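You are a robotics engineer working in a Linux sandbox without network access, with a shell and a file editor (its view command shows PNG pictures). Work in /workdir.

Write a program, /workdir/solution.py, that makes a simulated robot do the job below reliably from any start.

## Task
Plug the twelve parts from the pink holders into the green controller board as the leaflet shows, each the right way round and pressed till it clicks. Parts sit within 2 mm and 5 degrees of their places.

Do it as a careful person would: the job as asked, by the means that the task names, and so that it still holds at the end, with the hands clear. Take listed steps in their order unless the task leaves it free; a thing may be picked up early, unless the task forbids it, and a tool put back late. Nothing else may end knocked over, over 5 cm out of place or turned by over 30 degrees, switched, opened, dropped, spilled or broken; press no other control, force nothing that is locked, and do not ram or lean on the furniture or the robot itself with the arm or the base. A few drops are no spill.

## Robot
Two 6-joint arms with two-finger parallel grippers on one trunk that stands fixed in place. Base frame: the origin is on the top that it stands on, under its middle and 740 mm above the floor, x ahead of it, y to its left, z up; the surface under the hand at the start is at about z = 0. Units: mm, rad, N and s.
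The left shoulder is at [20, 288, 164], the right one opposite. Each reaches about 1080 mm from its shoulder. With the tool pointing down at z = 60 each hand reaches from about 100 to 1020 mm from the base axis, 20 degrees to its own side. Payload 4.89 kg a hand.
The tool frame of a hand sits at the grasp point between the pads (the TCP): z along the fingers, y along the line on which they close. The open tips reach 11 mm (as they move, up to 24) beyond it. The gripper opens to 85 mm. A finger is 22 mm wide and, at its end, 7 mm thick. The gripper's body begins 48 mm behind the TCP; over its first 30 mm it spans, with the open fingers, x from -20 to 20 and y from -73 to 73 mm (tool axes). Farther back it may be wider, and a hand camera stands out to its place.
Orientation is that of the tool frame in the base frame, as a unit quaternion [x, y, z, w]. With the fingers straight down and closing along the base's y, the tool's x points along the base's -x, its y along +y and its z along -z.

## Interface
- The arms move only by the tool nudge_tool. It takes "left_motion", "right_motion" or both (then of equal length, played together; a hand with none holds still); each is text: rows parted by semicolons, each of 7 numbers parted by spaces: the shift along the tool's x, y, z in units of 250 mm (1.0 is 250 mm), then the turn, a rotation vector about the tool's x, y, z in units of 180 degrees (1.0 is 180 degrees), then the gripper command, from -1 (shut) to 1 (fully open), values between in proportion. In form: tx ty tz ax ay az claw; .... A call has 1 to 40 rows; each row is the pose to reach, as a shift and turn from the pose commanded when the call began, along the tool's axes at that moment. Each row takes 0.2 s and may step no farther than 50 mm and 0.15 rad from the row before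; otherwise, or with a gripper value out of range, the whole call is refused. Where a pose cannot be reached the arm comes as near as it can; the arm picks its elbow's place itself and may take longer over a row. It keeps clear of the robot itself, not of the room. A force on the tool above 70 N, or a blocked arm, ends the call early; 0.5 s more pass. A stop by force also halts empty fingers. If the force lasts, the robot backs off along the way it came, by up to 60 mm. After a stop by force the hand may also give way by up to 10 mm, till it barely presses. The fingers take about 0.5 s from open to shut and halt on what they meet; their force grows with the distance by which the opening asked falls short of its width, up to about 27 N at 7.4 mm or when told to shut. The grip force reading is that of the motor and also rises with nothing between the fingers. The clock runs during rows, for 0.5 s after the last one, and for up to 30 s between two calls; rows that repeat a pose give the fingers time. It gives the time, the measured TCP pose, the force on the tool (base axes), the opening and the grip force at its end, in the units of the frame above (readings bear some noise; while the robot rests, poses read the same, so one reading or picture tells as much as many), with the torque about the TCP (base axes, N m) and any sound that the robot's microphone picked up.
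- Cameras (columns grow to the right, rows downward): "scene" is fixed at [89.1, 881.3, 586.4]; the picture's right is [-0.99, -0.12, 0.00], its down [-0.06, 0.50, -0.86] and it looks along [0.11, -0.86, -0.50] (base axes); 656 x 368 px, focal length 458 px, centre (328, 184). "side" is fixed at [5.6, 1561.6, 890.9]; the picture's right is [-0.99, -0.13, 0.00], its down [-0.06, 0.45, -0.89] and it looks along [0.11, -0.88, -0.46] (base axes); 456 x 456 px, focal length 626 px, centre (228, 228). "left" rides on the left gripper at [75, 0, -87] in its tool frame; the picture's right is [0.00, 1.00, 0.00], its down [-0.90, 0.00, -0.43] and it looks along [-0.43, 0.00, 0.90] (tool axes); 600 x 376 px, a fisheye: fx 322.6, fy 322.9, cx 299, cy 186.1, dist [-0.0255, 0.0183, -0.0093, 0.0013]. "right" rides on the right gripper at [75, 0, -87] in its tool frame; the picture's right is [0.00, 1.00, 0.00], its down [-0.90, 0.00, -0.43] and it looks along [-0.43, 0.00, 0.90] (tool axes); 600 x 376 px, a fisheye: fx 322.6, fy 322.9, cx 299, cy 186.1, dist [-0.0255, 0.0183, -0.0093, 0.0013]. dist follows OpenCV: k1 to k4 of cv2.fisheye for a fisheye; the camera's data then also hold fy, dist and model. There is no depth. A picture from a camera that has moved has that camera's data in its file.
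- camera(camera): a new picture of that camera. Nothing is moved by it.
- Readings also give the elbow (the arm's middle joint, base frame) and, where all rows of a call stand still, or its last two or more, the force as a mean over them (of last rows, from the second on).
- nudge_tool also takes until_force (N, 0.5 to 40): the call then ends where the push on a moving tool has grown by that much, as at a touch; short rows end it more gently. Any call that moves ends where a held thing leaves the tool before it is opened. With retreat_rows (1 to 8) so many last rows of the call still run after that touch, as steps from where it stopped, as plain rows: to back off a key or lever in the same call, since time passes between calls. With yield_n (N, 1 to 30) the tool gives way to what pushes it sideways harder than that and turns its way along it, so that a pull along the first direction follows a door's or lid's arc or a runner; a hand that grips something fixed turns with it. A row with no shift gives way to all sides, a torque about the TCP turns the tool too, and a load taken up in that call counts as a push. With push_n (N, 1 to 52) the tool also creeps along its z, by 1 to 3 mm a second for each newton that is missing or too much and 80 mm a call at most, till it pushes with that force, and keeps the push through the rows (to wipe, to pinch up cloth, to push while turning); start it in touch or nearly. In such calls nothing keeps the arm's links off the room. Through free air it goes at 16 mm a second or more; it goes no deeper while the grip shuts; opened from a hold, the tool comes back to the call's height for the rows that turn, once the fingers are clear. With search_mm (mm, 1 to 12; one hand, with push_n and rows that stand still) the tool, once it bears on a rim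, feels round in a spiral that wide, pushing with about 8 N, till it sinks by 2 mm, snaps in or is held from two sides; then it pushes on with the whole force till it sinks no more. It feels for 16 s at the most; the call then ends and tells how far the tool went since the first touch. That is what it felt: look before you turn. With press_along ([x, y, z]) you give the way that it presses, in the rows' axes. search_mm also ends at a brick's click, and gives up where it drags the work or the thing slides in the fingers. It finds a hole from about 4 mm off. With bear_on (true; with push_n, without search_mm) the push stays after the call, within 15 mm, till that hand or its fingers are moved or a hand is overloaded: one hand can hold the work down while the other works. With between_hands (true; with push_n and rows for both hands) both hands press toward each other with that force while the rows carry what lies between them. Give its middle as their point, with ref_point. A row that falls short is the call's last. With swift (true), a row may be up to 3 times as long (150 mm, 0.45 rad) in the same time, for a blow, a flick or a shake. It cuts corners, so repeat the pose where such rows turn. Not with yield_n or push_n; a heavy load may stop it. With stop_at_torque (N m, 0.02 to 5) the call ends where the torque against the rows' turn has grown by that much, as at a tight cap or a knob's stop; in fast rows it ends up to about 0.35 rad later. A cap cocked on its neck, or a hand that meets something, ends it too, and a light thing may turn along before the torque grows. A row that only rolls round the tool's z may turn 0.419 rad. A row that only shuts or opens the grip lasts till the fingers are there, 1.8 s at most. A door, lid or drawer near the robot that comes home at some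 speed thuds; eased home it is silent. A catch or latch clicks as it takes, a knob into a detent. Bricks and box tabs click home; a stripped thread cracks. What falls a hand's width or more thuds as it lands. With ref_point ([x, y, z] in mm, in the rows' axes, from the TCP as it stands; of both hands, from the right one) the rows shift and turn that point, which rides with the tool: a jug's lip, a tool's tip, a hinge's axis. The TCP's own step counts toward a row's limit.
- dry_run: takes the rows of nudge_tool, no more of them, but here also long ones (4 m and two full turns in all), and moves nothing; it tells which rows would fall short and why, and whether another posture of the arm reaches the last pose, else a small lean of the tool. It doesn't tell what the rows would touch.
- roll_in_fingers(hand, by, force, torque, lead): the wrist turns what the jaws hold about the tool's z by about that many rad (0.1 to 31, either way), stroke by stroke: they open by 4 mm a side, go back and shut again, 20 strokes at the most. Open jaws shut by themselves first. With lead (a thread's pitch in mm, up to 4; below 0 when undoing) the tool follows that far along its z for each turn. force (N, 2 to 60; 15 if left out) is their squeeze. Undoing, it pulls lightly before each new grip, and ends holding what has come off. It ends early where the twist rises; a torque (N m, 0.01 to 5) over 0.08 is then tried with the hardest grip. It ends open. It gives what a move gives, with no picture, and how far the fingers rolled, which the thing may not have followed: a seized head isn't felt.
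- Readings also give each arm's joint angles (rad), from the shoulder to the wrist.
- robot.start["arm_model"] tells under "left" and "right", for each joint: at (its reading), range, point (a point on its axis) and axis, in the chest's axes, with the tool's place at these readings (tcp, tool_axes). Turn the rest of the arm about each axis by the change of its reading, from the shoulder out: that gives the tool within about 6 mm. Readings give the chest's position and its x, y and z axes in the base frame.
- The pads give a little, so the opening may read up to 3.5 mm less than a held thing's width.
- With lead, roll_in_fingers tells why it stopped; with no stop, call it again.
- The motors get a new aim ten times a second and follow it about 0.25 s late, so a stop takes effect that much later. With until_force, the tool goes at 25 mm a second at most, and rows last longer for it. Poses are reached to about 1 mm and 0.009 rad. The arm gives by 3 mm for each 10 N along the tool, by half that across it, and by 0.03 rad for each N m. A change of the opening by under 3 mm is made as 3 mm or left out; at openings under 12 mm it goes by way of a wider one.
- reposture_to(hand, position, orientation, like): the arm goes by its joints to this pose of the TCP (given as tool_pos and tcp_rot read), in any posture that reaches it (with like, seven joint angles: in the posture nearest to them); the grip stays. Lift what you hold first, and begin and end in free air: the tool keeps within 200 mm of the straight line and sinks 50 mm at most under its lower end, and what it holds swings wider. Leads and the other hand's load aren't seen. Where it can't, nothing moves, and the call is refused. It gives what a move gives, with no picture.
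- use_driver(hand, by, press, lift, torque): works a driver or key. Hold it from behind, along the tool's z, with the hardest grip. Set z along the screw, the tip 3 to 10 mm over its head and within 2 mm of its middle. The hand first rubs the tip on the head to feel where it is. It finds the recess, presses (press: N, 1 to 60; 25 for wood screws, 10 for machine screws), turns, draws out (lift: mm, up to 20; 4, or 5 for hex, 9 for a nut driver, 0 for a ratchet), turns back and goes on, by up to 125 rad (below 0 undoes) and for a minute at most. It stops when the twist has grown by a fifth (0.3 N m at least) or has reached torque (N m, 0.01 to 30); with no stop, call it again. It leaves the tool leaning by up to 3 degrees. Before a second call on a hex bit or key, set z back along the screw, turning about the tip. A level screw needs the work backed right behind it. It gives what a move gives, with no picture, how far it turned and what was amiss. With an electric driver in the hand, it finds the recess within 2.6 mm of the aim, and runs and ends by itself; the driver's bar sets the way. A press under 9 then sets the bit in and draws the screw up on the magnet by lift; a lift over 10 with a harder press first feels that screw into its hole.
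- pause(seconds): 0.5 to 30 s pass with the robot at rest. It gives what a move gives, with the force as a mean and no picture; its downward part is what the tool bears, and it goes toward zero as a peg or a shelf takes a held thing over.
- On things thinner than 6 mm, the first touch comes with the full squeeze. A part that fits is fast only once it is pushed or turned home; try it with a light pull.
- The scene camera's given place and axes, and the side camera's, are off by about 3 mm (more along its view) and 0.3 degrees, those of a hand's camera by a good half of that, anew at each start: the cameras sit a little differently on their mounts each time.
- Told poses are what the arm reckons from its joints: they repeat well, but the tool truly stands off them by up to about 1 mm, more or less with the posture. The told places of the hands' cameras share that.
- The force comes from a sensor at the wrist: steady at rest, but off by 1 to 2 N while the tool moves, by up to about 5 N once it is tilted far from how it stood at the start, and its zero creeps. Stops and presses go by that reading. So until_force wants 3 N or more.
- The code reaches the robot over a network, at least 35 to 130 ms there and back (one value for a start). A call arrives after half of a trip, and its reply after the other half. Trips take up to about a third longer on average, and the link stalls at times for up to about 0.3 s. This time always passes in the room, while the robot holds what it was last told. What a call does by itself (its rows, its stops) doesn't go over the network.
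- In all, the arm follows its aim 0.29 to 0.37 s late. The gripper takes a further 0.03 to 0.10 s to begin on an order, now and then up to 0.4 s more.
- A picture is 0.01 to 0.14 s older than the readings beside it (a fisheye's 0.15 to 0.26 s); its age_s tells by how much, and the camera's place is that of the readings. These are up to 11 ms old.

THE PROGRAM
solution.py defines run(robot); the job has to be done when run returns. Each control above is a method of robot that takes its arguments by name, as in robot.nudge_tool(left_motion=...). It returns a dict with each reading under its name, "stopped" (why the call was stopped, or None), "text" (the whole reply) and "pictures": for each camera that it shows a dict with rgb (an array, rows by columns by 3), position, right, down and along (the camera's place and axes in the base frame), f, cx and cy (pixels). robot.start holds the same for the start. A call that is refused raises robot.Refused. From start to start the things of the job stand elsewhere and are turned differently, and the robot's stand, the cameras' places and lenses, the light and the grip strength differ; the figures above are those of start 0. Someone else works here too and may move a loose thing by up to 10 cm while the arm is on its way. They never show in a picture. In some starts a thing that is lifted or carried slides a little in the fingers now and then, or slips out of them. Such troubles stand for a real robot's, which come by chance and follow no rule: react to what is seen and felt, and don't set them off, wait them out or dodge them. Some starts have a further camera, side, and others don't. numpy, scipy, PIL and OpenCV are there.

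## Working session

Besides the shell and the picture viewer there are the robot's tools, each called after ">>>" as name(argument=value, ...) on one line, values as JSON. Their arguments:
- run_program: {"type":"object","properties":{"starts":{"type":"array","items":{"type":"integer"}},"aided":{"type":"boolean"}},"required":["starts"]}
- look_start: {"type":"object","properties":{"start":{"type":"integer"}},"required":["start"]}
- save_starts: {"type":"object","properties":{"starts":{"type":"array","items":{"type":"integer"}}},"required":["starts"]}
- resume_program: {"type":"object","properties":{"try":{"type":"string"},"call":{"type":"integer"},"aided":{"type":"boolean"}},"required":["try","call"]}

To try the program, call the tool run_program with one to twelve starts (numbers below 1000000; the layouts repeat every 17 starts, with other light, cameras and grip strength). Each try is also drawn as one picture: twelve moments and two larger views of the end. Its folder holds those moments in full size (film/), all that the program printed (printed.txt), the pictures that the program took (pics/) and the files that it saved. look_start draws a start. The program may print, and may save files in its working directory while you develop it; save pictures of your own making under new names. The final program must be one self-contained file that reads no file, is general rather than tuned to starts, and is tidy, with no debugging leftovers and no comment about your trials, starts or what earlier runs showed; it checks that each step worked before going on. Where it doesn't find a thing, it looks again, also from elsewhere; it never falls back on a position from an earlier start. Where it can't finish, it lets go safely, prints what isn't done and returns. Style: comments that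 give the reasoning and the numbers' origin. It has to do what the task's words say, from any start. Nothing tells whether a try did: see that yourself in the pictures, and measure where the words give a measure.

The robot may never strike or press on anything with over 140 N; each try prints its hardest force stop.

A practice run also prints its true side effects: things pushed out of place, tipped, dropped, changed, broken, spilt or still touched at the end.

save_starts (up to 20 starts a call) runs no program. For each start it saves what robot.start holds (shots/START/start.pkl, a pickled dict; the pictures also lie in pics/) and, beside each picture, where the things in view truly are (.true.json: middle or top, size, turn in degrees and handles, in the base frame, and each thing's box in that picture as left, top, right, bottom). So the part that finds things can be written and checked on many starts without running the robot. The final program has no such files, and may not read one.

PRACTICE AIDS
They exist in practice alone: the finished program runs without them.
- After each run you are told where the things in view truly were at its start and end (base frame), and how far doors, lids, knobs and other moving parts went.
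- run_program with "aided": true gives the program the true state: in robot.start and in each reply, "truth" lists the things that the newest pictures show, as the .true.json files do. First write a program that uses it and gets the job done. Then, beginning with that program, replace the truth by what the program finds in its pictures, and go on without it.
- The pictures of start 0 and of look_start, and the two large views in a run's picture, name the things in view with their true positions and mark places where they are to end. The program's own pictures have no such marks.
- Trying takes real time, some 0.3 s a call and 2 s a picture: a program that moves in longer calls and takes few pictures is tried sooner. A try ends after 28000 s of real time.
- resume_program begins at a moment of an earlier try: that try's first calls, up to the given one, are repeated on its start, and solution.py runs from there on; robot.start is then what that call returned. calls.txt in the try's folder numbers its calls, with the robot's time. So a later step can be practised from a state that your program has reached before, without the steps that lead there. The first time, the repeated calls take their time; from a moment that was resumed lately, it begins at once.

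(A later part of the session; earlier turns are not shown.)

```bash
cd /workdir; cat src/j_scene.py src/k_handling.py dev/old_run.py dev/build.py dev/r_wrap.py
```

```text
# ---------------------------------------------------------------- what is where

def patch(centre, half):
    """Points over a piece of the bench."""
    return np.array([(centre[0] + a * half[0], centre[1] + b * half[1], 10)
                     for a in np.linspace(-1, 1, 5) for b in np.linspace(-1, 1, 5)])


class Scene:
    """What the robot knows of the bench, the board and the parts, and how it looks for more."""

    def __init__(self, cell):
        self.cell, self.bench = cell, Bench()
        self.board = None
        self.loose, self.plugged = [], []
        self.mistaken = []      # places that looked like a part from afar, but not from close by

    def see(self, points, distances, tilt=0.0, avoid=(), arms=None):
        """A view of the points from a hand, or None if no hand gets there."""
        options = [(cost, tool, arm) for arm in arms or self.cell.arms
                   for cost, tool in viewpoints(arm, points, distances, tilt, avoid)]
        for _, tool, arm in sorted(options, key=lambda option: option[0])[:4]:
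            try:
                self.cell.make_way(arm, joints_for(arm.side, tool)[None])
                if arm.opening < 85:
                    arm.set_opening(85)
                arm.go(tool)
            except Trouble as trouble:
                print('   see:', trouble)
                continue
            return arm.look()

    def first_look(self):
        """The start's pictures give the walls, so that the hands can go up for a view of the whole."""
        cell, pictures = self.cell, self.cell.robot.start['pictures']
        for arm in cell.arms:
            arm.frame = arm.view(pictures[arm.name])
            self.bench.add(arm.frame)
        fixed = View(pictures['scene'])
        cell.mask_robot(fixed)
        balance(fixed)
        self.bench.add(fixed)
        self.bench.update()
        room = self.bench.room()
        cell.room.back_wall, cell.room.right_wall = room.back_wall, room.right_wall
        for arm in cell.arms:
            arm.slide(shifted(arm.tool, UP * max(350 - arm.tool[2, 3], 0)), 40)
        # The board is likely to be in the middle of the bench's right part; if not, all along it is tried.
        for y in (room.right_wall + 600, 0, -400, 400):
            self.map_bench(patch((370, y), (130, 300)), [430, 480, 530])
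            if self.bench.board is not None:
                return
        raise Trouble('no board in sight')

    def map_bench(self, points, distances):
        view = self.see(points, distances)
        if view:
            self.bench.add(view)
            # The leaflet's pictures of the board are green too, but smaller and further back.
            boards = [where for where in self.bench.rectangles(self.bench.green, BOARD_HALF) if where[0, 3] < 600]
            self.bench.board = boards[0] if boards else self.bench.board
            self.bench.update()
            self.cell.room = self.bench.room()
        return [view] if view else []

    def survey(self):
        """Views of all of the bench round the board."""
        centre, views = self.bench.board[:2, 3], []
        for y_near, y_far in ((110, 340), (-110, -340)):
            for step in ((100, y_far), (100, y_near), (-150, y_near), (-150, y_far)):
                views += self.map_bench(patch(centre + step, (110, 130)), [320, 370, 430])
        return views

    def measure_board(self, views):
        """The board's pose, and with it how the hands' cameras sit, from views with the hands turned about."""
        guess, close = self.bench.board, []
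        for arm in self.cell.arms:
            own = []
            for tilt in rad([0, 30, 30]):
                own += filter(None, [self.see(patch(guess[:2, 3], (60, 90)), [190, 230, 280, 350], tilt, own, [arm])])
            close += own
        for view in sorted(close + views, key=lambda view: length(view.eye - guess[:3, 3]))[:4]:
            self.board, share = fit_board(close + views, rough_board(view, guess), (5, 5, 0.3, 0.03),
                                          [arm.mount for arm in self.cell.arms], reaches=(5, 4, 3, 2, 2, 1.5, 1.5))
            if share > 0.3:
                self.bench.board = self.board
                return close
        raise Trouble("the board's sockets weren't recognised")

    def seats(self, index):
        """The poses in which a part sits right in this socket."""
        kind, x, y = SOCKETS[index]
        shape = SHAPES[kind]
        return self.board @ pose(turn('z', np.arange(shape.turns) * np.pi), (x, y, RIM_TOP - shape.bottom))

    def map_heights(self, without=None):
        """Tells the room how high things stand, leaving out one part."""
        bench = self.bench
        heights = np.where(bench.flat, 0, 60).astype(np.float32)[MAP.index(FINE.points())]
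        possible = np.zeros_like(heights)
        prisms = []
        for holder in bench.holders:
            prisms.append((heights, place(holder, at_height(rectangle(*2 * HOLDER_HALF), HOLDER_TOP))))
            prisms.append((possible, place(holder, at_height(rectangle(*2 * HOLDER_HALF - 20), HOLDER_TOP + 6))))
        if self.board is None:
            prisms.append((heights, place(bench.board, at_height(rectangle(*2 * PLATE_HALF), SHAFT_TOP))))
        else:
            outlines = [(rectangle(*2 * PLATE_HALF), PLATE_TOP), (rectangle(*2 * BOARD_HALF), BOARD_TOP + 1)]
            for kind, x, y in SOCKETS:
                outlines += ([(rectangle(17, 17, x, y), RIM_TOP), (circle(6, x, y), SHAFT_TOP)] if kind == 'knob' else
                             [(grown(PLUGS[kind], PLAY + RIM_WIDTH) + (x, y), RIM_TOP)])
            prisms += [(heights, place(self.board, at_height(*outline))) for outline in outlines]
        for part in self.loose + self.plugged:
            if part is not without:
                prisms += [(heights, place(part.pose, corners)) for corners in part.shape.corners]
                if not part.examined:
                    prisms.append((possible, place(part.pose, part.shape.hull * 1.15)))
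        for image, corners in sorted(prisms, key=lambda prism: prism[1][:, 2].max()):
            FINE.fill(image, corners, corners[:, 2].max())
        self.cell.room.set_heights(np.maximum(heights, 60 * ~bench.flat[MAP.index(FINE.points())]).astype(np.float32),
                                   possible)

    def free_spots(self, near):
        """A few places on bare bench with room all round, handy for the arms and near a point."""
        points = MAP.points()
        bare = (self.cell.room.wary[FINE.index(points)] < 1) & (self.bench.wood > 0.6 * self.bench.seen)
        free = ndimage.distance_transform_edt(bare) * MAP.cell
        shoulder = np.min([length(points[..., :2] - SHOULDER[:2] * (1, side)) for side in (1, -1)], 0)
        costs = np.where(free > 32, length(points - near) / 150 + (90 - free).clip(0) / 15 + (340 - shoulder).clip(0) / 40
                         + (150 - points[..., 0]).clip(0) / 40, np.inf)
        spots = []
        while len(spots) < 5 and np.isfinite(costs.min()):
            spots.append(points.reshape(-1, 3)[costs.argmin()].copy())
            costs[length(points - spots[-1]) < 100] = np.inf
        return spots

    def find(self, views):
        """Looks in the views for the parts that aren't accounted for."""
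        known = self.loose + self.plugged
        wanted = {kind: count - [part.kind for part in known].count(kind) for kind, count in COUNTS.items()}
        shaft = place(self.board, np.array([(x, y, RIM_TOP) for kind, x, y in SOCKETS if kind == 'knob']))
        self.loose += find_parts(views, {kind: count for kind, count in wanted.items() if count > 0},
                                 opened(self.bench.flat, 2)[MAP.index(SPOTS.points())],
                                 [part.middle for part in known] + self.mistaken + list(shaft))
        self.map_heights()

    def examine(self, part):
        """Measures the part's pose from close by; False if it isn't there."""
        views, arms, centre = [], None, part.middle
        for tilt in rad([0, 40, 40, 50]):
            view = self.see(centre + box((-20, -20, -10), (20, 20, 12)), [130, 145, 165, 190, 230], tilt, views, arms)
            if view is None:
                break
            views.append(view)
            arms = [view.arm]
            if len(views) == 1:
                continue
            search = Search(part.shape, views, centre)
            poses = search.exactly(search.roughly(centre))
            part.pose = search.settled(poses[0])
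            part.certainty, centre = search.certainty(part.pose), part.middle
            # Another view is taken while a pose that would call for another grip fits nearly as well.
            upright = poses[0, 2, 2] > 0.7
            rivals = length(poses[:, :3, 2] - poses[0, :3, 2]) > 0.5
            if upright and part.shape.turns == 1:
                rivals |= length(poses[:, :3, 0] - poses[0, :3, 0]) > 0.5
            scores = search.score(poses)
            lead = scores[0] - scores[rivals].max(initial=0)
            print(f'   examine {part.kind} n{len(views)} {part.middle.round(1)} z {part.pose[2, 2]:.2f} c {part.certainty:.2f} lead {lead:.2f}')
            if part.certainty < 0.1 or part.certainty > 0.25 and lead > 0.08 and (upright or len(views) > 2):
                break
        part.examined = len(views) > 1 and part.certainty > 0.2
        return part.examined


# ---------------------------------------------------------------- handling the parts

class Lost(Trouble):
    """The part isn't where it was thought to be."""


def in_tool_axes(tool, sizes):
    """The freedom, for Search.improve, of shifts and turns of these sizes along the tool's axes."""
    return np.kron(np.eye(2), tool[:3, :3]) * sizes


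class Hand:
    """One arm's work on one part."""

    def __init__(self, scene, part, move):
        self.scene, self.cell, self.part, self.move, self.arm = scene, scene.cell, part, move, move.arm
        self.held = None      # the part's pose in the tool frame

    def come_over(self, tool, hover):
        self.cell.make_way(self.arm, joints_for(self.arm.side, np.array([tool, hover])))
        self.arm.go(hover)

    def pick(self):
        arm, part, move = self.arm, self.part, self.move
        self.come_over(part.pose @ move.grip, hover_over(part.pose @ move.grip))
        if arm.opening < 85:
            arm.set_opening(85)
        # A last look: the part may have been moved, and from here the arm's own errors are those of the grip.
        search = Search(part.shape, [arm.look()], part.middle)
        where = search.improve(search.improve(part.pose[None], search.CLOSE, 1, LEVEL * 0.7), search.FINE, 1, LEVEL)[0]
        print(f'   hover c {search.certainty(where):.2f} {offset(part.pose, where).round(2)}')
        if search.certainty(where) < 0.15 or length(offset(part.pose, where) * (1, 1, 1, 30, 30, 30)) > 5:
            raise Lost(f'the {part.kind} has moved')
        part.pose = where
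        tool = where @ move.grip
        part.examined = False
        part.failed.append(tool)
        arm.opening = move.width + 2 * move.play
        arm.slide(hover_over(tool, 30))
        arm.slide(hover_over(tool, 16))
        reply = arm.slide(tool, until_force=7)
        print('   down', offset(tool, arm.tool).round(2), reply['stopped'])
        if length(offset(tool, arm.tool)[:3]) > 2:
            raise Trouble(f'the fingers met something beside the {part.kind}')
        arm.set_opening(0)
        print(f'   gap {arm.gap:.1f} of {move.width} force', arm.reading('force'), arm.reading('grasp_force'))
        self.held = inverse(arm.tool) @ where
        self.held[1, 3] = inverse(move.grip)[1, 3]      # the pads have centred it
        self.held[:3, :3] = move.grip[:3, :3].T
        self.check_grip()
        arm.load = place(self.held, part.shape.hull)
        lifted = shifted(arm.tool, HOVER * UP)
        arm.check_arrival(lifted, arm.slide(lifted, 10))
        self.check_grip()
        part.failed.clear()

    def check_grip(self):
        # The pads give, so the opening may read up to 3.5 mm less than the width.
        if not -4 < self.arm.gap - self.move.width < 2.5:
            raise Lost(f'the fingers stand {self.arm.gap:.0f} mm apart, which is not the {self.part.kind}')

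    def measure_hold(self, view):
        """Finds how the part sits in the fingers: it may have slid along the pads or turned between them."""
        shape, tool = self.part.shape, self.arm.tool
        expected = tool @ self.held
        spreads = np.array([3, 0.6, 1.5, 0.02, 0.08, 0.2 if shape.is_round else 0.02])

        def prior(poses):
            between = inverse(tool) @ poses
            shift = (place(between, shape.middle[None]) - place(self.held, shape.middle[None]))[:, 0]
            twist = Rotation.from_matrix(between[:, :3, :3] @ self.held[:3, :3].T).as_rotvec()
            return -0.025 * np.log1p((np.c_[shift, twist] / spreads) ** 2).sum(1)

        search = Search(shape, [view], place(expected, shape.middle[None])[0], prior)
        freedom = in_tool_axes(tool, (1, 0.4, 1, 0.2, 1, 1 if shape.is_round else 0.3))
        steps = search.random.normal(0, 1, (300, 6)) * spreads * (1.5, 0.5, 3, 0.5, 2.5, 0.7) @ np.kron(np.eye(2), tool[:3, :3]).T
        poses = np.r_[expected[None], search.distinct(stepped(expected, shape.middle, steps), search.CLOSE, 15)]
        where = search.improve(search.improve(poses, search.CLOSE, 4, freedom), search.FINE, 1, freedom)[0]
        before, self.held = self.held, inverse(tool) @ where
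        print(f'   held c {search.certainty(where):.2f}', (place(self.held, shape.middle[None]) - place(before, shape.middle[None]))[0].round(2),
              np.degrees(Rotation.from_matrix(self.held[:3, :3] @ before[:3, :3].T).as_rotvec()).round(1))
        if search.certainty(where) < 0.12:
            raise Trouble(f"the {self.part.kind} isn't seen in the fingers")

    def carry(self, goal):
        """Brings the part over the goal, and returns a view from there."""
        tool = goal @ inverse(self.held)
        self.come_over(tool, shifted(tool, HOVER * UP))
        self.check_grip()
        self.part.pose = goal
        self.arm.slide(shifted(tool, 20 * UP))
        view = self.arm.look()
        self.measure_hold(view)
        view.cover(place(self.arm.tool @ self.held, self.part.shape.hull), 3)
        return view

    def let_go(self, play):
        arm = self.arm
        self.part.pose = arm.tool @ self.held
        arm.set_opening(self.move.width + 2 * play)
        self.held, arm.load = None, np.zeros((0, 3))
        arm.slide(hover_over(arm.tool), 10)

    def set_down(self):
        arm, goal = self.arm, self.move.goal
        self.carry(goal)
        tool = goal @ inverse(self.held)
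        arm.slide(shifted(tool, 6 * UP))
        reply = arm.slide(shifted(tool, -3 * UP), 1.5, until_force=4)
        print('   set down', (arm.tool[:3, 3] - tool[:3, 3]).round(1), reply['stopped'])
        self.let_go(5)

    def plug(self, index):
        arm, scene, part = self.arm, self.scene, self.part
        view = self.carry(self.move.goal)
        near = length(RIM_POINTS[:, :2] - SOCKETS[index][1:]) < 85
        near &= ~np.isin(RIM_OWNERS, [other.index for other in scene.plugged])
        for other in scene.plugged:
            view.cover(place(other.pose, other.shape.hull), 2)
        board, share = fit_board([view], scene.board, (1, 1, 0.1, 0.002), use=near, reaches=(4, 3, 2, 1.5))
        print(f'   board {share:.2f}', offset(scene.board, board).round(2))
        seat = board @ inverse(scene.board) @ self.move.goal
        tool = seat @ inverse(self.held)
        entry = SHAFT_TOP - RIM_TOP if part.kind == 'knob' else part.shape.bottom
        arm.slide(shifted(tool, (entry + 2.5) * UP))
        print('   aim', offset(tool, arm.tool).round(2))
        reply = arm.play([arm.tool] * 5, push_n=30, search_mm=3, press_along=list(-tool[2, :3]))
        print('   push', (arm.tool[:3, 3] - tool[:3, 3]).round(2), arm.reading('force'), reply.get('sound'), reply['stopped'])
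        print('   ', [line for line in reply['text'].split('\n') if not line.startswith(('left_', 'right_', 'chest', 'time'))])
        self.let_go(3.5)
        part.index, part.pose, part.examined = index, seat, True
        return True


# ---------------------------------------------------------------- the job

def step(scene, index):
    """One pick for the socket; True once its part is plugged in."""
    kind = SOCKETS[index][0]
    seats = scene.seats(index)
    part = min((part for part in scene.loose if part.kind == kind), key=lambda part: length(part.middle - seats[0, :3, 3]))
    if not part.examined and not scene.examine(part):
        raise Lost(f'no {kind} there')
    scene.map_heights(without=part)
    move = plan_move(scene.cell, part, seats, scene.free_spots(seats[0, :3, 3]))
    print(f'   move {move.arm.name} cost {move.cost:.1f} plugs {move.plugs} width {move.width} play {move.play}',
          'lean %.0f' % np.degrees(np.arccos(-move.grip[2, 2])), 'tilt %.0f' % np.degrees(np.arccos(-(part.pose @ move.grip)[2, 2].clip(-1, 1))))
    hand = Hand(scene, part, move)
    hand.pick()
    if move.plugs:
        hand.plug(index)
        scene.loose.remove(part)
        scene.plugged.append(part)
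    else:
        hand.set_down()
    scene.map_heights()
    return move.plugs


def run(robot):
    scene = Scene(Cell(robot))
    scene.first_look()
    views = scene.survey()
    scene.map_heights()
    scene.find(views + scene.measure_board(views))
    print('found', [(part.kind, *part.middle.round().tolist(), round(float(part.certainty), 2)) for part in scene.loose])
    for index in range(len(SOCKETS)):
        print(SOCKETS[index], scene.cell.readings['time_s'])
        for _ in range(4):
            try:
                if step(scene, index):
                    break
            except Trouble as trouble:
                print('TROUBLE', trouble)
                for arm in scene.cell.arms:
                    if arm.tool[2, 3] < 70:
                        arm.set_opening(arm.gap + 8)
                        arm.load = np.zeros((0, 3))
                        arm.slide(shifted(arm.tool, 60 * UP))
import glob, sys
# usage: build.py [extra dev file ...]  -> solution.py
parts=[open(f).read() for f in sorted(glob.glob('/workdir/src/[a-z]_*.py'))]
parts+=[open(f).read() for f in sys.argv[1:]]
open('/workdir/solution.py','w').write(''.join(parts))


import pickle, time, resource, builtins, sys, traceback
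np.set_printoptions(precision=2, suppress=True, linewidth=200)
_out=open('out.txt','w')
def print(*a): 
    builtins.print(f'[{len(Logged.log)-1}]',*a,file=_out,flush=True)
class Logged:
    """dev: records every call"""
    log=[]
    def __init__(s, robot):
        s.r=robot; s.start=robot.start; s.Refused=robot.Refused; s.f=open('log.pkl','wb'); s.add('start',{},robot.start)
    def add(s,name,k,r):
        s.log.append(0); r=dict(r)
        if name not in('start','camera'): r.pop('pictures',None)
        pickle.dump((name+':'+'/'.join(f.name for f in traceback.extract_stack()[-8:-2] if f.name not in('act','play','run','_run','<module>')),k,r),s.f); s.f.flush()
    def __getattr__(s, name):
        f=getattr(s.r,name)
        def call(**k):
            r=f(**k); s.add(name,k,r); return r
        return call
_run=run
def run(robot):
    t0=time.time()
    try: _run(Logged(robot))
    except BaseException: print(traceback.format_exc()); raise
    finally: print('real',round(time.time()-t0),'cpu',round(time.process_time()),'MB',resource.getrusage(0).ru_maxrss//1024)
```

```bash
cd /workdir; cat dev/lib.py dev/t_fit.py dev/t_find.py dev/truth.py dev/fake.py dev/logs.py dev/x_wiggle.py
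```

```text
import glob, pickle, sys, time, os, re
for _f in sorted(glob.glob('/workdir/src/[a-y]_*.py')):
    exec(compile(open(_f).read(), _f, 'exec'))
np.set_printoptions(precision=2, suppress=True, linewidth=200)
sys.path.insert(0, '/workdir/dev')
def show(name, ims, cols=None, scale=1):
    ims=[cv2.resize(np.clip(i,0,255).astype(np.uint8),None,fx=scale,fy=scale,interpolation=cv2.INTER_CUBIC if scale>1 else cv2.INTER_AREA) if scale!=1 else np.clip(i,0,255).astype(np.uint8) for i in ims]
    ims=[np.dstack([i]*3) if i.ndim==2 else i for i in ims]
    cols=cols or len(ims)
    h=max(i.shape[0] for i in ims); w=max(i.shape[1] for i in ims)
    ims=[cv2.copyMakeBorder(i,0,h-i.shape[0],0,w-i.shape[1],0) for i in ims]
    while len(ims)%cols: ims.append(ims[0]*0)
    cv2.imwrite('/workdir/v/'+name+'.png',np.vstack([np.hstack(ims[i:i+cols]) for i in range(0,len(ims),cols)])[:,:,::-1])
class Replay:
    """stands in for the robot: gives the readings of a log"""
    class Refused(Exception): pass
    def __init__(s,log): s.start=log[0][2]
def load_views(run, mounts=None):
    """(tag, arm, view, truth) for each picture of a logged run"""
    log=pickle.load(open(f'/workdir/runs/{run}/log.pkl','rb')); rob=Replay(log); cell=Cell(rob); out=[]
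    for tag,k,r in log:
        if 'left_tool_pos' in r: cell.readings=r
        for name,pic in r.get('pictures',{}).items():
            if name in SIDES:
                arm=next(a for a in cell.arms if a.name==name)
                rob.camera=lambda camera,r=r: r
                v=arm.look(); v.tool=arm.tool; v.gap=arm.gap
            else:
                v=View(pic); cell.mask_robot(v)
            v.tag=tag; v.name=name; v.truth=r.get('truth'); out.append(v)
    return cell,out
def ortho(v,G):
    px=v.project(G); return sample(v.rgb,px), v.shows(px)&((G-v.eye)@v.pose[:3,2]>0)
from truth import NAMES
def crop(v,c,size=50,px=200,up=None):
    """virtual pinhole view at point c"""
    z=unit(c-v.eye); x=unit(np.cross(z,up if up is not None else -v.pose[:3,1])); y=np.cross(z,x)
    g=(np.arange(px)-px/2+.5)*size/px
    G=c+g[None,:,None]*x+g[:,None,None]*y; p=v.project(G).astype(np.float32)
    return cv2.remap(v.rgb,p[...,0],p[...,1],cv2.INTER_CUBIC), (lambda P: (lambda Q: np.stack([Q@x,Q@y],-1)*px/size+px/2-.5)(v.eye+(P-v.eye)*(length(c-v.eye)/((P-v.eye)@z))[...,None]-c))
def part_sets(V):
    out={}
    for v in V:
        m=re.search(r'part (\w+) (-?\d+) (-?\d+)',v.tag)
        if m:
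            c=np.array([float(m[2]),float(m[3])]); T=[t for t in v.truth if t['name'] in NAMES and length(t['centre'][:2]-c)<6]
            e=out.setdefault(m[0],[m[1],None,[]]); e[2].append(v)
            if T: e[1]=T[0]
    return [e for e in out.values() if e[1]]
RUNS=['015_start%d'%s for s in (18,19,24,26,31,33)]
def prepared(run, verbose=False):
    cell,V=load_views(run); b=Bench(); casts={}
    for v in V:
        if v.name=='side': continue
        casts[v.name]=balance(v,casts.get(v.name))
        if 'part' not in v.tag and 'board' not in v.tag: b.add(v)
    g=[T for T in b.rectangles(b.green,BOARD_HALF) if T[0,3]<600][0]
    B=[v for v in V if 'board' in v.tag]; T=rough_board(min(B,key=lambda v:length(v.eye-g[:3,3])),g)
    B+=[v for v in V if 'survey' in v.tag]
    T,share=fit_board(B,T,(5,5,.3,.03),[a.mount for a in cell.arms],reaches=(5,4,3,2,2,1.5,1.5))
    if verbose:
        print(run,T[:3,3],np.degrees(np.arctan2(T[1,0],T[0,0])).round(2),round(share,2),*[a.mount*(1,1,1,57.3,57.3,57.3) for a in cell.arms])
        print('   ',*[ (lambda r:f'{v.name[0]} {offset(T,r[0])[[0,1]]} {r[1]:.2f}')(fit_board([v],T,(3,3,.01,.01))) for v in B[:6]])
    b.board=T; b.update(); return cell,V,b
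def fatten(v):
    if not hasattr(v,'smooth'):
        v.rgb=v.rgb.astype(np.float32); v.smooth=cv2.GaussianBlur(v.rgb,(0,0),0.7); v.colours=(log_colours(v.smooth)+v.cast).astype(np.float32)
    return v
def dataset(run):
    return pickle.load(open(f'/tmp/{run}.pkl','rb'))
def overlay(v,shape,T,c,size=52,px=200):
    im,pr=crop(v,c,size,px); im=im.clip(0,255).astype(np.uint8).copy()
    s=((v.eye-place(T,shape.middle[None])[0])@T[:3,:3]@SIGHTS.T).argmax()
    for p in pr(place(T,shape.edge_points[shape.edge_weights[s]>0])): cv2.circle(im,tuple(np.rint(p*4).astype(int)),2,(0,255,255),-1,cv2.LINE_AA,2)
    m=(shape.print_weights[s]>0)&(np.abs(shape.pattern)>.62)
    for p in pr(place(T,shape.print_points[m])).astype(int):
        if 0<=p.min() and p.max()<px: im[p[1],p[0]]=(255,0,255)
    return im
def describe(T): return np.degrees(np.arctan2(T[1,0],T[0,0])), np.degrees(np.arccos(T[2,2].clip(-1,1)))
from logs import records
class Session:
    """a logged run: views by call number, with the mounts and the board fitted as in the run"""
    def __init__(s,run):
        s.run=run; s.log=records(run); s.rob=Replay(s.log); s.cell=Cell(s.rob)
        for arm in s.cell.arms: arm.frame=arm.view(s.log[0][2]['pictures'][arm.name])
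        f=f'/tmp/sess_{run}.pkl'
        if not os.path.exists(f):
            b=Bench(); S=[s.view(i) for i in s.calls('map_bench/see/look')][:9]; B=[s.view(i) for i in s.calls('measure_board/see/look')]
            for v in S: b.add(v)
            g=[T for T in b.rectangles(b.green,BOARD_HALF) if T[0,3]<600][0]
            T,share=fit_board(B+S,rough_board(min(B,key=lambda v:length(v.eye-g[:3,3])),g),(5,5,.3,.03),[a.mount for a in s.cell.arms],reaches=(5,4,3,2,2,1.5,1.5))
            pickle.dump((T,[a.mount for a in s.cell.arms]),open(f,'wb'))
        s.board,m=pickle.load(open(f,'rb'))
        for a,x in zip(s.cell.arms,m): a.mount[:]=x
    def calls(s,tag): return [i for i,(n,k,r) in enumerate(s.log) if tag in n]
    def at(s,i):
        s.cell.readings=next(r for n,k,r in s.log[i::-1] if 'left_tool_pos' in r)
    def view(s,i):
        s.at(i); (name,pic),=s.log[i][2]['pictures'].items(); arm=next(a for a in s.cell.arms if a.name==name)
        v=arm.view(pic); v.tool=arm.tool; v.truth=s.log[i][2].get('truth'); v.rgb=pic['rgb'].astype(np.float32); return v
import time; t0=time.time()
from lib import *
print('load',time.time()-t0)
rng=np.random.default_rng(int(os.environ.get('SEED',0))); only=os.environ.get('KIND'); out=[]
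for r in sys.argv[1:]:
  ims=[]
  for kind,t,views in dataset(RUNS[int(r)])[0]:
    if only and kind not in only: continue
    views=[fatten(v) for v in views]; sh=SHAPES[kind]; t0=time.time(); c=np.array(t['centre'])+rng.normal(0,4,3)
    s=Search(sh,views,c); P=s.exactly(s.roughly(c)); sc=s.score(P,s.FINE); T=s.settled(P[0]); yaw,tilt=describe(T)
    dy=(yaw-t['yaw']+180/sh.turns)%(360/sh.turns)-180/sh.turns; dc=place(T,sh.middle[None])[0]-t['centre']
    bad=abs(tilt-t['tilt'])>4 or (abs(dy)>3 and t['tilt']<80) or length(dc)>2.5
    print(f"{r} {kind:8s} n{len(views)} tilt {t['tilt']:3.0f} {tilt-t['tilt']:5.1f} dyaw {dy:6.1f} {dc.round(1)} {s.terms(P[:1],s.FINE)[0]} {sc[:3]} c{s.certainty(T):.2f} {time.time()-t0:.1f}s",'BAD'*int(bad))
    ims+=[overlay(v,sh,T,np.array(t['centre'])) for v in (views*3)[:3]]
    out.append((int(r),kind,t['centre'],T))
  if ims: show('fit'+r,ims,9)
pickle.dump(out,open('/tmp/fits%s.pkl'%sys.argv[1],'wb'))
from lib import *
for r in sys.argv[1:]:
    sets,V,b=dataset(RUNS[int(r)]); V=[fatten(v) for v in V if v.name!='scene']
    t0=time.time(); allowed=b.flat[MAP.index(SPOTS.points())]
    P=colour_patches(V,list(SHAPES),allowed); print(r,len(V),time.time()-t0)
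    for kind,L in P.items():
        s=''
        for c,peak in L[:6]:
            near=min(sets,key=lambda e:length(e[1]['centre'][:2]-c[:2])); d=length(near[1]['centre'][:2]-c[:2])
            vs=best_views(V,c,3)
            if not vs: s+=' NOVIEW'; continue
            se=Search(SHAPES[kind],vs,c); T=se.improve(se.roughly(c),se.FINE); 
            e=length(place(T[0],SHAPES[kind].middle[None])[0]-near[1]['centre'])
            s+=f" | {'**' if near[0]==kind and d<20 else near[0][:4] if d<20 else ''} p{peak:.2f} c{se.certainty(T[0]):.2f}"+(f' n{len(vs)} d{d:.0f} e{e:.0f}' if near[0]==kind and d<20 else '')
        print(f' {kind:8s}',len(L),s)
import json, glob, numpy as np
NAMES={'radio card':'radio','processor module':'cpu','display module':'display','buzzer':'buzzer','motor driver':'motor','tilt sensor':'tilt','speed knob':'knob','terminal block':'terminal','fuse':'fuse','relay':'relay'}
def things(S):
    out=[]
    for f in glob.glob(f'/workdir/shots/{S}/pics/*.true.json'):
        for t in json.load(open(f))['things']:
            if not any(t['name']==u['name'] and t.get('centre')==u.get('centre') for u in out): out.append(t)
    return out
def parts(S): return [t for t in things(S) if t['name'] in NAMES]
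if __name__=='__main__':
  for S in range(17):
    P=parts(S); s=[]
    for t in P:
        c=np.array(t['centre']); r=min(np.hypot(c[0]-60,c[1]-420),np.hypot(c[0]-60,c[1]+420))
        if r<250 or t['tilt'] or t['foot_top_z'][0]>1 or np.hypot(*c[:2])<150: s.append(f"{NAMES[t['name']]}({c[0]:.0f},{c[1]:.0f}) r{r:.0f} t{t['tilt']} z{t['foot_top_z'][0]:.0f}")
    print(S,len(P),'; '.join(s))
    print('    ',[(t['name'][:10],t['centre'][:2],t['yaw']) for t in things(S) if 'older' in t['name'] or 'controller' in t['name']])
exec(open('/workdir/solution.py').read())
np.set_printoptions(precision=2, suppress=True, linewidth=200)
class Fake:
    class Refused(Exception): pass
    def __init__(s,S):
        s.start=pickle.load(open(f'/workdir/shots/{S}/start.pkl','rb')); import truth; s.start['truth']=truth.things(S); s.r=dict(s.start); s.n=0
    def nudge_tool(s,**k):
        s.r=dict(s.r); s.n+=1
        for h,side in SIDES.items():
            if h+'_motion' in k:
                rows=np.array([r.split() for r in k[h+'_motion'].split(';')],float); assert len(rows)<=40
                T0=pose(Rotation.from_quat(s.r[h+'_tcp_rot']).as_matrix(),s.r[h+'_tool_pos']); Tp=T0
                for r in rows:
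                    T=nudged(T0,r[:6]*(250,250,250,np.pi,np.pi,np.pi)); d=offset(Tp,T); assert length(d[:3])<50 and length(d[3:])<.15,d; Tp=T
                s.r[h+'_tool_pos']=T[:3,3]; s.r[h+'_tcp_rot']=Rotation.from_matrix(T[:3,:3]).as_quat(); s.r[h+'_joint angles']=np.insert(joints_for(side,T),2,0)
                s.r[h+'_finger_gap']=(rows[-1,6]+1)*42.5; s.r['time_s']+=len(rows)*.2+.5
        return s.r
    def camera(s,camera): return {'pictures':s.start['pictures']}
if __name__=='__main__':
    import sys,os; os.chdir('/tmp')
    for S in sys.argv[1:]: run(Fake(S))
import pickle
def records(run):
    out=[]
    with open(f'/workdir/runs/{run}/log.pkl','rb') as f:
        while True:
            try: out.append(pickle.load(f))
            except Exception: return out


def run(robot):
    cell=Cell(robot); arm=cell.arms[0]; arm.opening=0; T0=arm.tool
    def rep(tag,r): print(tag,offset(T0,arm.tool)*(1,1,1,57.3,57.3,57.3),arm.reading('force'),arm.reading('wrist_torque'),round(arm.gap,1),r.get('heard'),r['time_s'],(r['stopped'] or '')[:150],[v for k,v in r.items() if 'first touch' in k],[(t['centre'],t['yaw'],t['tilt']) for t in r.get('truth',[]) if t['name']=='buzzer'])
    def spun(T,a): return T@pose(turn('z',rad(a)))
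    rep('start',robot.start)
    # wrong way round
    arm.slide(shifted(T0,10*UP)); arm.slide(spun(arm.tool,40)); r=arm.slide(shifted(spun(T0,40),6*UP)); rep('aim40',r)
    r=arm.play([arm.tool]*5,push_n=30,search_mm=3,press_along=[0,0,1]); rep('push40',r); arm.look()
    r=arm.play([spun(arm.tool,a) for a in (2,4,6,8,4,0,-2,-4,-6,-8,-4,0,0)],push_n=15,press_along=[0,0,1]); rep('wiggle40',r); arm.look()
    arm.slide(shifted(arm.tool,12*UP)); arm.slide(shifted(T0,12*UP)); r=arm.slide(shifted(T0,6*UP),until_force=5); rep('aim0',r)
    r=arm.play([arm.tool]*5,push_n=30,search_mm=3,press_along=[0,0,1]); rep('push0',r); arm.look()
    r=arm.play([spun(arm.tool,a) for a in (2,4,6,8,4,0,-2,-4,-6,-8,-4,0,0)],push_n=15,press_along=[0,0,1]); rep('wiggle0',r); arm.look()
    arm.opening=31; r=arm.play([arm.tool]*3); rep('open',r)
    arm.slide(shifted(arm.tool,30*UP)); arm.set_opening(0)
    top=T0.copy(); top[2,3]=34.1+24.5+6; r=arm.slide(top); rep('over',r)
    r=arm.play([arm.tool]*10,push_n=30,press_along=[0,0,1]); rep('press',r)
    r=arm.slide(shifted(arm.tool,30*UP)); rep('up',r); arm.look()
```

View /workdir/start0/pics/000_scene.png

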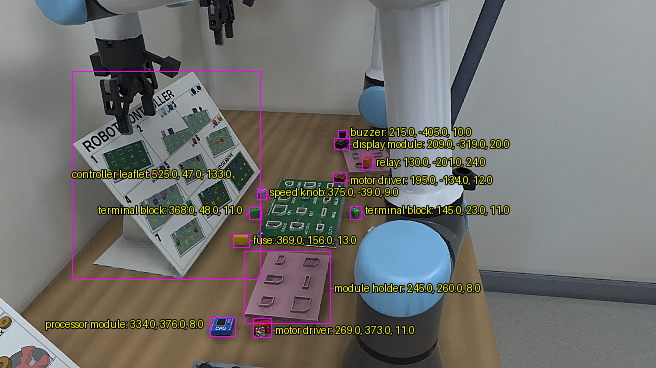

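```bash
cd /workdir; cut -c1-330 runs/017_start9/out.txt | head -150; cat runs/018_start9/out.txt | cut -c1-400
```

```text
[38] found [('relay', 70.0, -304.0, 14.0, 0.52), ('display', 266.0, -458.0, 9.0, 0.49), ('knob', 329.0, -187.0, 10.0, 0.48), ('cpu', 464.0, 266.0, 9.0, 0.47), ('buzzer', 142.0, -130.0, 9.0, 0.42), ('motor', 358.0, -251.0, 13.0, 0.41), ('terminal', 114.0, -71.0, 10.0, 0.41), ('motor', 131.0, 17.0, 13.0, 0.38), ('fuse', 61.0, 194.
[38] ('radio', -87, 53) 74.0
[43]    examine radio n2 [299.5 102.4  14.4] z 0.65 c 0.29 lead 0.28
[45]    examine radio n3 [299.5 102.5  14.4] z 0.64 c 0.30 lead 0.26
[45]    move left cost 13.8 plugs False width 32.0 play 5.0 lean 45 tilt 13
[50]    hover c 0.42 [-1.88  0.07  2.14  0.01  0.    0.01]
[53]    down [ 0.4   0.42 -0.17 -0.   -0.    0.  ] None
[54]    gap 32.0 of 32.0 force [ 0.5 -0.2  0.7] 31.6
[59]    held c 0.42 [-0.35  0.16  1.13] [-0.3 -0.   0.2]
[61]    set down [ 0.3 -0.3  0.9] stopped in row 7 (left hand): the force on the tool changed by as much as was asked; the commanded pose now lies on the row's line, as far along as the tool got
[68]    examine radio n2 [381.4 212.5   9.5] z 1.00 c 0.51 lead 0.15
[68]    move left cost 2.1 plugs True width 20.0 play 5.0 lean 0 tilt 0
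[70]    hover c 0.70 [-0.82  0.43  0.    0.    0.    0.01]
[73]    down [ 0.14 -0.46 -0.53  0.   -0.    0.  ] None
[74]    gap 20.1 of 20.0 force [-0.2  0.1  0.7] 32.0
[79]    held c 0.37 [-1.16  0.74 -0.34] [ 0.2  0.  -0.3]
[79]    board 0.55 [ 0.    1.23 -0.01  0.    0.   -0.  ]
[80]    aim [-0.16  0.51 -8.94 -0.    0.    0.  ]
[81]    push [0.34 0.22 0.34] [-0.2  0.   1.4] None stopped in row 5 (left hand): it sank and bears again, or is held from two sides; the commanded pose is now the measured one
[81]     ["left joints allow a turn about the tool's z of: [0.524, -5.411]", 'the left tool went since the first touch: [0.4, -0.3, -0.8]', 'head pan, tilt: [0.01, 1.033]', 'heard: snap', 'stopped in row 5 (left hand): it sank and bears again, or is held from two sides; the commanded pose is now the measured one']
[83] ('cpu', -29, 53) 176.2
[89]    examine cpu n2 [463.2 266.4   9. ] z 1.00 c 0.67 lead 0.49
[89]    move left cost 2.3 plugs True width 34.0 play 5.0 lean 0 tilt 0
[91]    hover c 0.84 [ 0.68 -0.74  0.   -0.   -0.   -0.  ]
[94]    down [ 0.51 -0.56  0.4   0.   -0.   -0.  ] None
[95]    gap 34.0 of 34.0 force [0.1 0.2 0.8] 31.4
[99]    held c 0.60 [-0.1  -0.21  0.73] [ 0.2 -0.  -0.4]
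[99]    board 0.62 [-0.57  0.18  0.    0.    0.    0.  ]
[100]    aim [-0.64  0.07 -8.56  0.    0.   -0.01]
[101]    push [ 0.34  0.33 -1.24] [ 0.4 -1.   1.6] None stopped in row 5 (left hand): it sank and bears again, or is held from two sides; the commanded pose is now the measured one
[101]     ["left joints allow a turn about the tool's z of: [3.84, -2.269]", 'the left tool went since the first touch: [-0.4, 0.0, -6.0]', 'head pan, tilt: [0.01, 1.033]', 'heard: snap', 'stopped in row 5 (left hand): it sank and bears again, or is held from two sides; the commanded pose is now the measured one']
[103] ('display', 29, 53) 216.5
[109]    examine display n2 [ 266.3 -457.5    8.3] z 1.00 c 0.54 lead 0.22
[109]    move right cost 5.1 plugs True width 38.0 play 5.0 lean 15 tilt 15
[114]    hover c 0.80 [-0.46  3.56 -0.03 -0.    0.    0.01]
[117]    down [-0.33 -0.39 -0.24 -0.   -0.    0.  ] None
[118]    gap 38.0 of 38.0 force [-0.8  0.3  1.8] 31.9
[123]    held c 0.42 [ 0.29 -0.55 -0.52] [ 0.2  0.9 -0.1]
[123]    board 0.66 [-0.04  0.34  0.    0.    0.    0.  ]
[124]    aim [-1.92  0.26 -8.75  0.   -0.    0.  ]
[125]    push [ 2.05  0.43 -2.16] [ 0.  -1.1  1.4] None stopped in row 5 (right hand): it sank and bears again, or is held from two sides; the commanded pose is now the measured one
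[125]     ["right joints allow a turn about the tool's z of: [2.269, -3.665]", 'the right tool went since the first touch: [2.4, -0.1, -7.3]', 'head pan, tilt: [0.01, 1.033]', 'heard: snap', 'stopped in row 5 (right hand): it sank and bears again, or is held from two sides; the commanded pose is now the measured one']
[127] ('buzzer', 87, 53) 268.5
[133]    examine buzzer n2 [ 142.6 -131.    10.3] z 1.00 c 0.52 lead 0.17
[133]    move left cost 2.1 plugs True width 24.0 play 5.0 lean 0 tilt 0
[137]    hover c 0.64 [-1.58  1.18  0.   -0.   -0.   -0.03]
[140]    down [-0.06  0.4  -0.34 -0.   -0.   -0.  ] None
[141]    gap 24.1 of 24.0 force [ 0.  -0.3  0.6] 31.6
[145]    held c 0.36 [-1.2   0.19  2.41] [-0.2 -0.3  4.4]
[145]    board 0.61 [-0.94  0.57 -0.01  0.    0.    0.  ]
[146]    aim [ 0.33 -0.62 -8.89  0.    0.   -0.  ]
[147]    push [ 0.19 -1.26  2.09] [-0.1  0.2  1.4] None stopped in row 5 (left hand): it sank and bears again, or is held from two sides; the commanded pose is now the measured one
[147]     ["left joints allow a turn about the tool's z of: [2.443, -3.491]", 'the left tool went since the first touch: [-0.1, -0.8, -0.5]', 'head pan, tilt: [0.01, 1.033]', 'stopped in row 5 (left hand): it sank and bears again, or is held from two sides; the commanded pose is now the measured one']
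[149] ('tilt', -29, 3) 311.5
[155]    examine tilt n2 [210.2 102.    8.4] z 1.00 c 0.51 lead 0.25
[155]    move left cost 2.1 plugs True width 22.0 play 5.0 lean 0 tilt 0
[157]    hover c 0.05 [-1.19  0.63  0.    0.   -0.    0.01]
[157] TROUBLE the tilt has moved
[157]    move left cost 2.1 plugs True width 22.0 play 5.0 lean 0 tilt 0
[159]    hover c 0.07 [-0.91  0.67  0.   -0.    0.   -0.01]
[159] TROUBLE the tilt has moved
[159]    move left cost 2.1 plugs True width 22.0 play 5.0 lean 0 tilt 0
[161]    hover c 0.07 [-0.54  0.43  0.   -0.    0.   -0.  ]
[161] TROUBLE the tilt has moved
[161]    move left cost 2.1 plugs True width 22.0 play 5.0 lean 0 tilt 0
[163]    hover c 0.10 [-0.89  0.27  0.    0.   -0.    0.  ]
[163] TROUBLE the tilt has moved
[163] ('knob', 29, 3) 333.2
[168]    examine knob n2 [ 330.2 -188.1    8.6] z 1.00 c 0.45 lead 0.16
[168]    move left cost 2.8 plugs True width 21.8 play 5.0 lean 0 tilt 0
[170]    hover c 0.74 [ 0.18 -0.99 -0.   -0.   -0.    0.06]
[173]    down [ 0.38  0.16  0.58 -0.   -0.   -0.  ] None
[174]    gap 21.4 of 21.8 force [ 0.1 -0.1  0.7] 31.8
[178]    held c 0.32 [ 0.44 -0.46  0.6 ] [-0.2  0.9 -1.2]
[178]    board 0.59 [-0.12  0.17 -0.    0.    0.    0.  ]
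[179]    aim [ -0.5   -0.12 -11.59   0.01  -0.    -0.01]
[180]    push [ 0.53  0.54 -0.7 ] [0.4 0.2 2.3] None stopped in row 5 (left hand): it sank and bears again, or is held from two sides; the commanded pose is now the measured one
[180]     ["left joints allow a turn about the tool's z of: [4.363, -1.745]", 'the left tool went since the first touch: [0.3, 0.2, -7.4]', 'head pan, tilt: [0.01, 1.033]', 'heard: snap', 'stopped in row 5 (left hand): it sank and bears again, or is held from two sides; the commanded pose is now the measured one']
[182] ('motor', -87, 3) 364.8
[187]    examine motor n2 [130.8  17.1  12. ] z 1.00 c 0.37 lead 0.22
[187]    move left cost 4.0 plugs True width 22.0 play 5.0 lean 8 tilt 8
[191]    hover c 0.21 [-0.39  1.05  0.    0.   -0.    0.  ]
[194]    down [ 0.01 -0.57 -0.09 -0.    0.    0.  ] None
[195]    gap 22.1 of 22.0 force [-0.9 -0.3  0.5] 31.7
[199]    held c 0.23 [-0.11  0.66 -0.2 ] [ 0.4 -0.4  0.2]
[199]    board 0.40 [-0.35  0.84 -0.01  0.    0.   -0.  ]
[200]    aim [-1.14 -0.69 -9.45  0.    0.01  0.  ]
[201]    push [ 0.91 -0.44 -0.39] [-1.   0.8  1.7] None stopped in row 5 (left hand): it sank and bears again, or is held from two sides; the commanded pose is now the measured one
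[201]     ["left joints allow a turn about the tool's z of: [0.524, -5.411]", 'the left tool went since the first touch: [0.5, -0.7, -1.4]', 'head pan, tilt: [0.01, 1.033]', 'heard: snap', 'stopped in row 5 (left hand): it sank and bears again, or is held from two sides; the commanded pose is now the measured one']
[203] ('motor', 87, 3) 407.8
[208]    examine motor n2 [ 359.2 -251.3   12. ] z 1.00 c 0.48 lead 0.30
[208]    move left cost 3.4 plugs True width 28.0 play 5.0 lean 0 tilt 0
[210]    hover c 0.49 [-1.17 -0.37 -0.    0.    0.   -0.01]
[213]    down [-0.1  -0.23 -0.13 -0.    0.    0.01] None
[214]    gap 28.1 of 28.0 force [-0.1  0.2  0.9] 31.4
[218]    held c 0.25 [-0.49  0.33 -0.41] [ 0.1 -0.4 -0. ]
[218]    board 0.60 [-0.81  0.47 -0.01  0.    0.    0.  ]
[219]    aim [ 0.19  0.11 -8.56  0.   -0.    0.  ]
[220]    push [0.59 0.53 0.56] [-0.5  0.4  1.7] None stopped in row 5 (left hand): it sank and bears again, or is held from two sides; the commanded pose is now the measured one
[220]     ["left joints allow a turn about the tool's z of: [2.443, -3.665]", 'the left tool went since the first touch: [0.3, 0.5, -5.1]', 'head pan, tilt: [0.01, 1.033]', 'heard: snap', 'stopped in row 5 (left hand): it sank and bears again, or is held from two sides; the commanded pose is now the measured one']
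[222] ('fuse', -29, -47) 438.8
[227]    examine fuse n2 [ 62.4 194.6  13.3] z 1.00 c 0.26 lead 0.04
[229]    examine fuse n3 [ 62.2 194.2  13.3] z 1.00 c 0.29 lead 0.00
[232]    examine fuse n4 [ 62.1 194.2  13.3] z 1.00 c 0.29 lead 0.07
[232]    move right cost 1.1 plugs True width 9.0 play 5.0 lean 0 tilt 0
[237]    hover c 0.43 [ 0.92  0.06  0.    0.   -0.   -0.01]
[240]    down [-0.3   0.06  0.1  -0.   -0.   -0.  ] None
[241]    gap 9.2 of 9.0 force [0.1 0.  0.5] 31.8
[247]    held c 0.07 [ 0.35 -0.25  0.3 ] [-0.1  1.6 -0.1]
[247] TROUBLE the fuse isn't seen in the fingers
[255]    examine fuse n2 [212.4 -11.7  14.5] z -1.00 c 0.00 lead 0.15
[255] TROUBLE no fuse there
[262]    examine fuse n2 [206.9 -11.6  15.7] z -0.72 c 0.00 lead -0.00
[262] TROUBLE no fuse there
[269]    examine fuse n2 [211.7 -11.9  23.6] z -1.00 c 0.00 lead 0.01
[269] TROUBLE no fuse there
[271] ('relay', 29, -47) 533.7
[276]    examine relay n2 [  69.9 -302.5   14.3] z 1.00 c 0.38 lead 0.14
[276]    move left cost 6.8 plugs False width 29.0 play 5.0 lean 45 tilt 45
[279] TROUBLE the left hand stopped 6 mm short (None)
[279]    move left cost 6.8 plugs False width 29.0 play 5.0 lean 45 tilt 45
[280] TROUBLE the left hand stopped 6 mm short (None)
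[280]    move left cost 6.8 plugs False width 29.0 play 5.0 lean 45 tilt 45
[281] TROUBLE the left hand stopped 5 mm short (None)
[281]    move left cost 6.8 plugs False width 29.0 play 5.0 lean 45 tilt 45
[282] TROUBLE the left hand stopped 5 mm short (None)
[282] ('terminal', -87, -47) 564.1
[287]    examine terminal n2 [114.7 -71.    9. ] z 1.00 c 0.51 lead 0.16
[287]    move left cost 2.7 plugs True width 24.0 play 5.0 lean 0 tilt 1
[289]    hover c 0.66 [-0.25 -0.48  0.    0.   -0.   -0.01]
[292]    down [ 0.11  0.06 -0.62 -0.   -0.    0.  ] None
[293]    gap 24.1 of 24.0 force [-0.6  0.4  0.8] 31.7
[298]    held c 0.39 [-0.58 -0.47 -0.4 ] [ 0.2 -0.3  0.1]
[298]    board 0.65 [-0.36 -0.21 -0.    0.    0.   -0.  ]
[299]    aim [-0.19 -0.79 -8.92  0.    0.   -0.01]
[300]    push [ 1.44  0.18 -1.58] [-0.4 -0.1  2.1] None stopped in row 5 (left hand): it sank and bears again, or is held from two sides; the commanded pose is now the measured one
[300]     ["left joints allow a turn about the tool's z of: [3.84, -2.094]", 'the left tool went since the first touch: [0.7, 0.8, -5.8]', 'head pan, tilt: [0.01, 1.033]', 'heard: snap', 'stopped in row 5 (left hand): it sank and bears again, or is held from two sides; the commanded pose is now the measured one']
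[302] ('terminal', 87, -47) 601.6
[308]    examine terminal n2 [ 256.3 -147.9   15.8] z -0.80 c 0.03 lead 0.02
[308] TROUBLE no terminal there
[315]    examine terminal n2 [ 272.1 -148.2   24.8] z -0.88 c 0.18 lead 0.29
[318]    examine terminal n3 [ 292.2 -148.7   18.1] z -0.90 c 0.11 lead 0.01
[320]    examine terminal n4 [ 296.5 -148.6   17.1] z -0.86 c 0.08 lead 0.01
[320] TROUBLE no terminal there
[327]    examine terminal n2 [ 282.6 -145.5   22.9] z 0.26 c 0.13 lead 0.01
[329]    examine terminal n3 [ 272.4 -150.6   12.2] z -0.76 c 0.12 lead 0.01
[332]    examine terminal n4 [ 279.9 -147.5   15.7] z -0.80 c 0.10 lead 0.03
[332] TROUBLE no terminal there
[338]    examine terminal n2 [ 307.6 -147.9   14.6] z 0.15 c 0.14 lead 0.01
[340]    examine terminal n3 [ 315.  -151.5   12.3] z -0.98 c 0.13 lead 0.02
[0] start [ 0.  0.  0. -0.  0. -0.] [-0.1  0.2  1.4] [-0.03  0.    0.01] 23.8 None 308.2 stopped in row 5 (left hand): it sank and bears again, or is held from two sides; the commanded pose is now the measured one [[-0.1, -0.8, -0.5]] [([313.0, -127.0, 29.0], -83.0, 2)]
[3] aim40 [ 0.25  0.18 -6.79 -0.11  0.3  39.97] [0.3 0.2 0.1] [-0.02  0.02  0.  ] 23.8 None 313.1  [] [([313.0, -127.0, 36.0], -123.0, 2)]
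[4] push40 [ 0.27  2.03 -0.57  0.43 -0.68 39.36] [-0.7  0.2  1.5] [ 0.02 -0.02  0.01] 23.8 None 319.7 stopped in row 5 (left hand): it sank and bears again, or is held from two sides; the commanded pose is now the measured one [[1.5, 0.8, -0.9]] [([314.0, -126.0, 30.0], -122.0, 0)]
[6] wiggle40 [-0.12  1.7  -0.08  0.27 -0.85 39.05] [-2.1  0.1 14.4] [0.02 0.01 0.06] 23.8 None 323.0  [] [([314.0, -127.0, 30.0], -119.0, 0)]
[10] aim0 [-0.41 -0.57 -6.12  0.07  0.24  0.16] [ 0.2 -0.2  0.7] [0.03 0.01 0.02] 23.8 None 327.9  [] [([312.0, -128.0, 36.0], -80.0, 1)]
[11] push0 [ 0.26  0.41  0.51  0.37 -1.28 -0.16] [0.2 0.  1.7] [ 0.   -0.04  0.02] 23.8 None 334.1 stopped in row 5 (left hand): it sank and bears again, or is held from two sides; the commanded pose is now the measured one [[0.3, 1.1, -0.2]] [([313.0, -127.0, 29.0], -80.0, 1)]
[13] wiggle0 [-0.18  0.02  7.2   0.38 -1.44 -0.49] [-1.4  2.8 11.3] [-0.01  0.06  0.31] 24.1 snap 337.5  [] [([313.0, -127.0, 24.0], -88.0, 0)]
[15] open [-0.08  0.03  7.2   0.38 -1.44 -0.65] [ 0.1 -0.1  0.4] [0.02 0.   0.  ] 31.7 None 339.4  [] [([313.0, -127.0, 24.0], -87.0, 0)]
[18] over [  0.1    0.64 -14.3    0.34  -0.48   0.33] [-0.2 -0.3  0.3] [ 0.06 -0.05  0.  ] 0.0 None 343.2  [] [([313.0, -127.0, 24.0], -87.0, 0)]
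[19] press [-0.53  0.23 -7.51  0.26 -0.56  0.49] [-5.9  5.6 31.1] [ 0.02  0.07 -0.09] 0.0 None 345.9  [] [([313.0, -127.0, 24.0], -87.0, 0)]
[20] up [  0.56   0.67 -24.99   0.25  -0.24   0.33] [0.2 0.2 0. ] [-0.01  0.01 -0.02] 0.0 None 347.1  [] [([313.0, -127.0, 24.0], -87.0, 0)]
[21] real 67 cpu 3 MB 247
```

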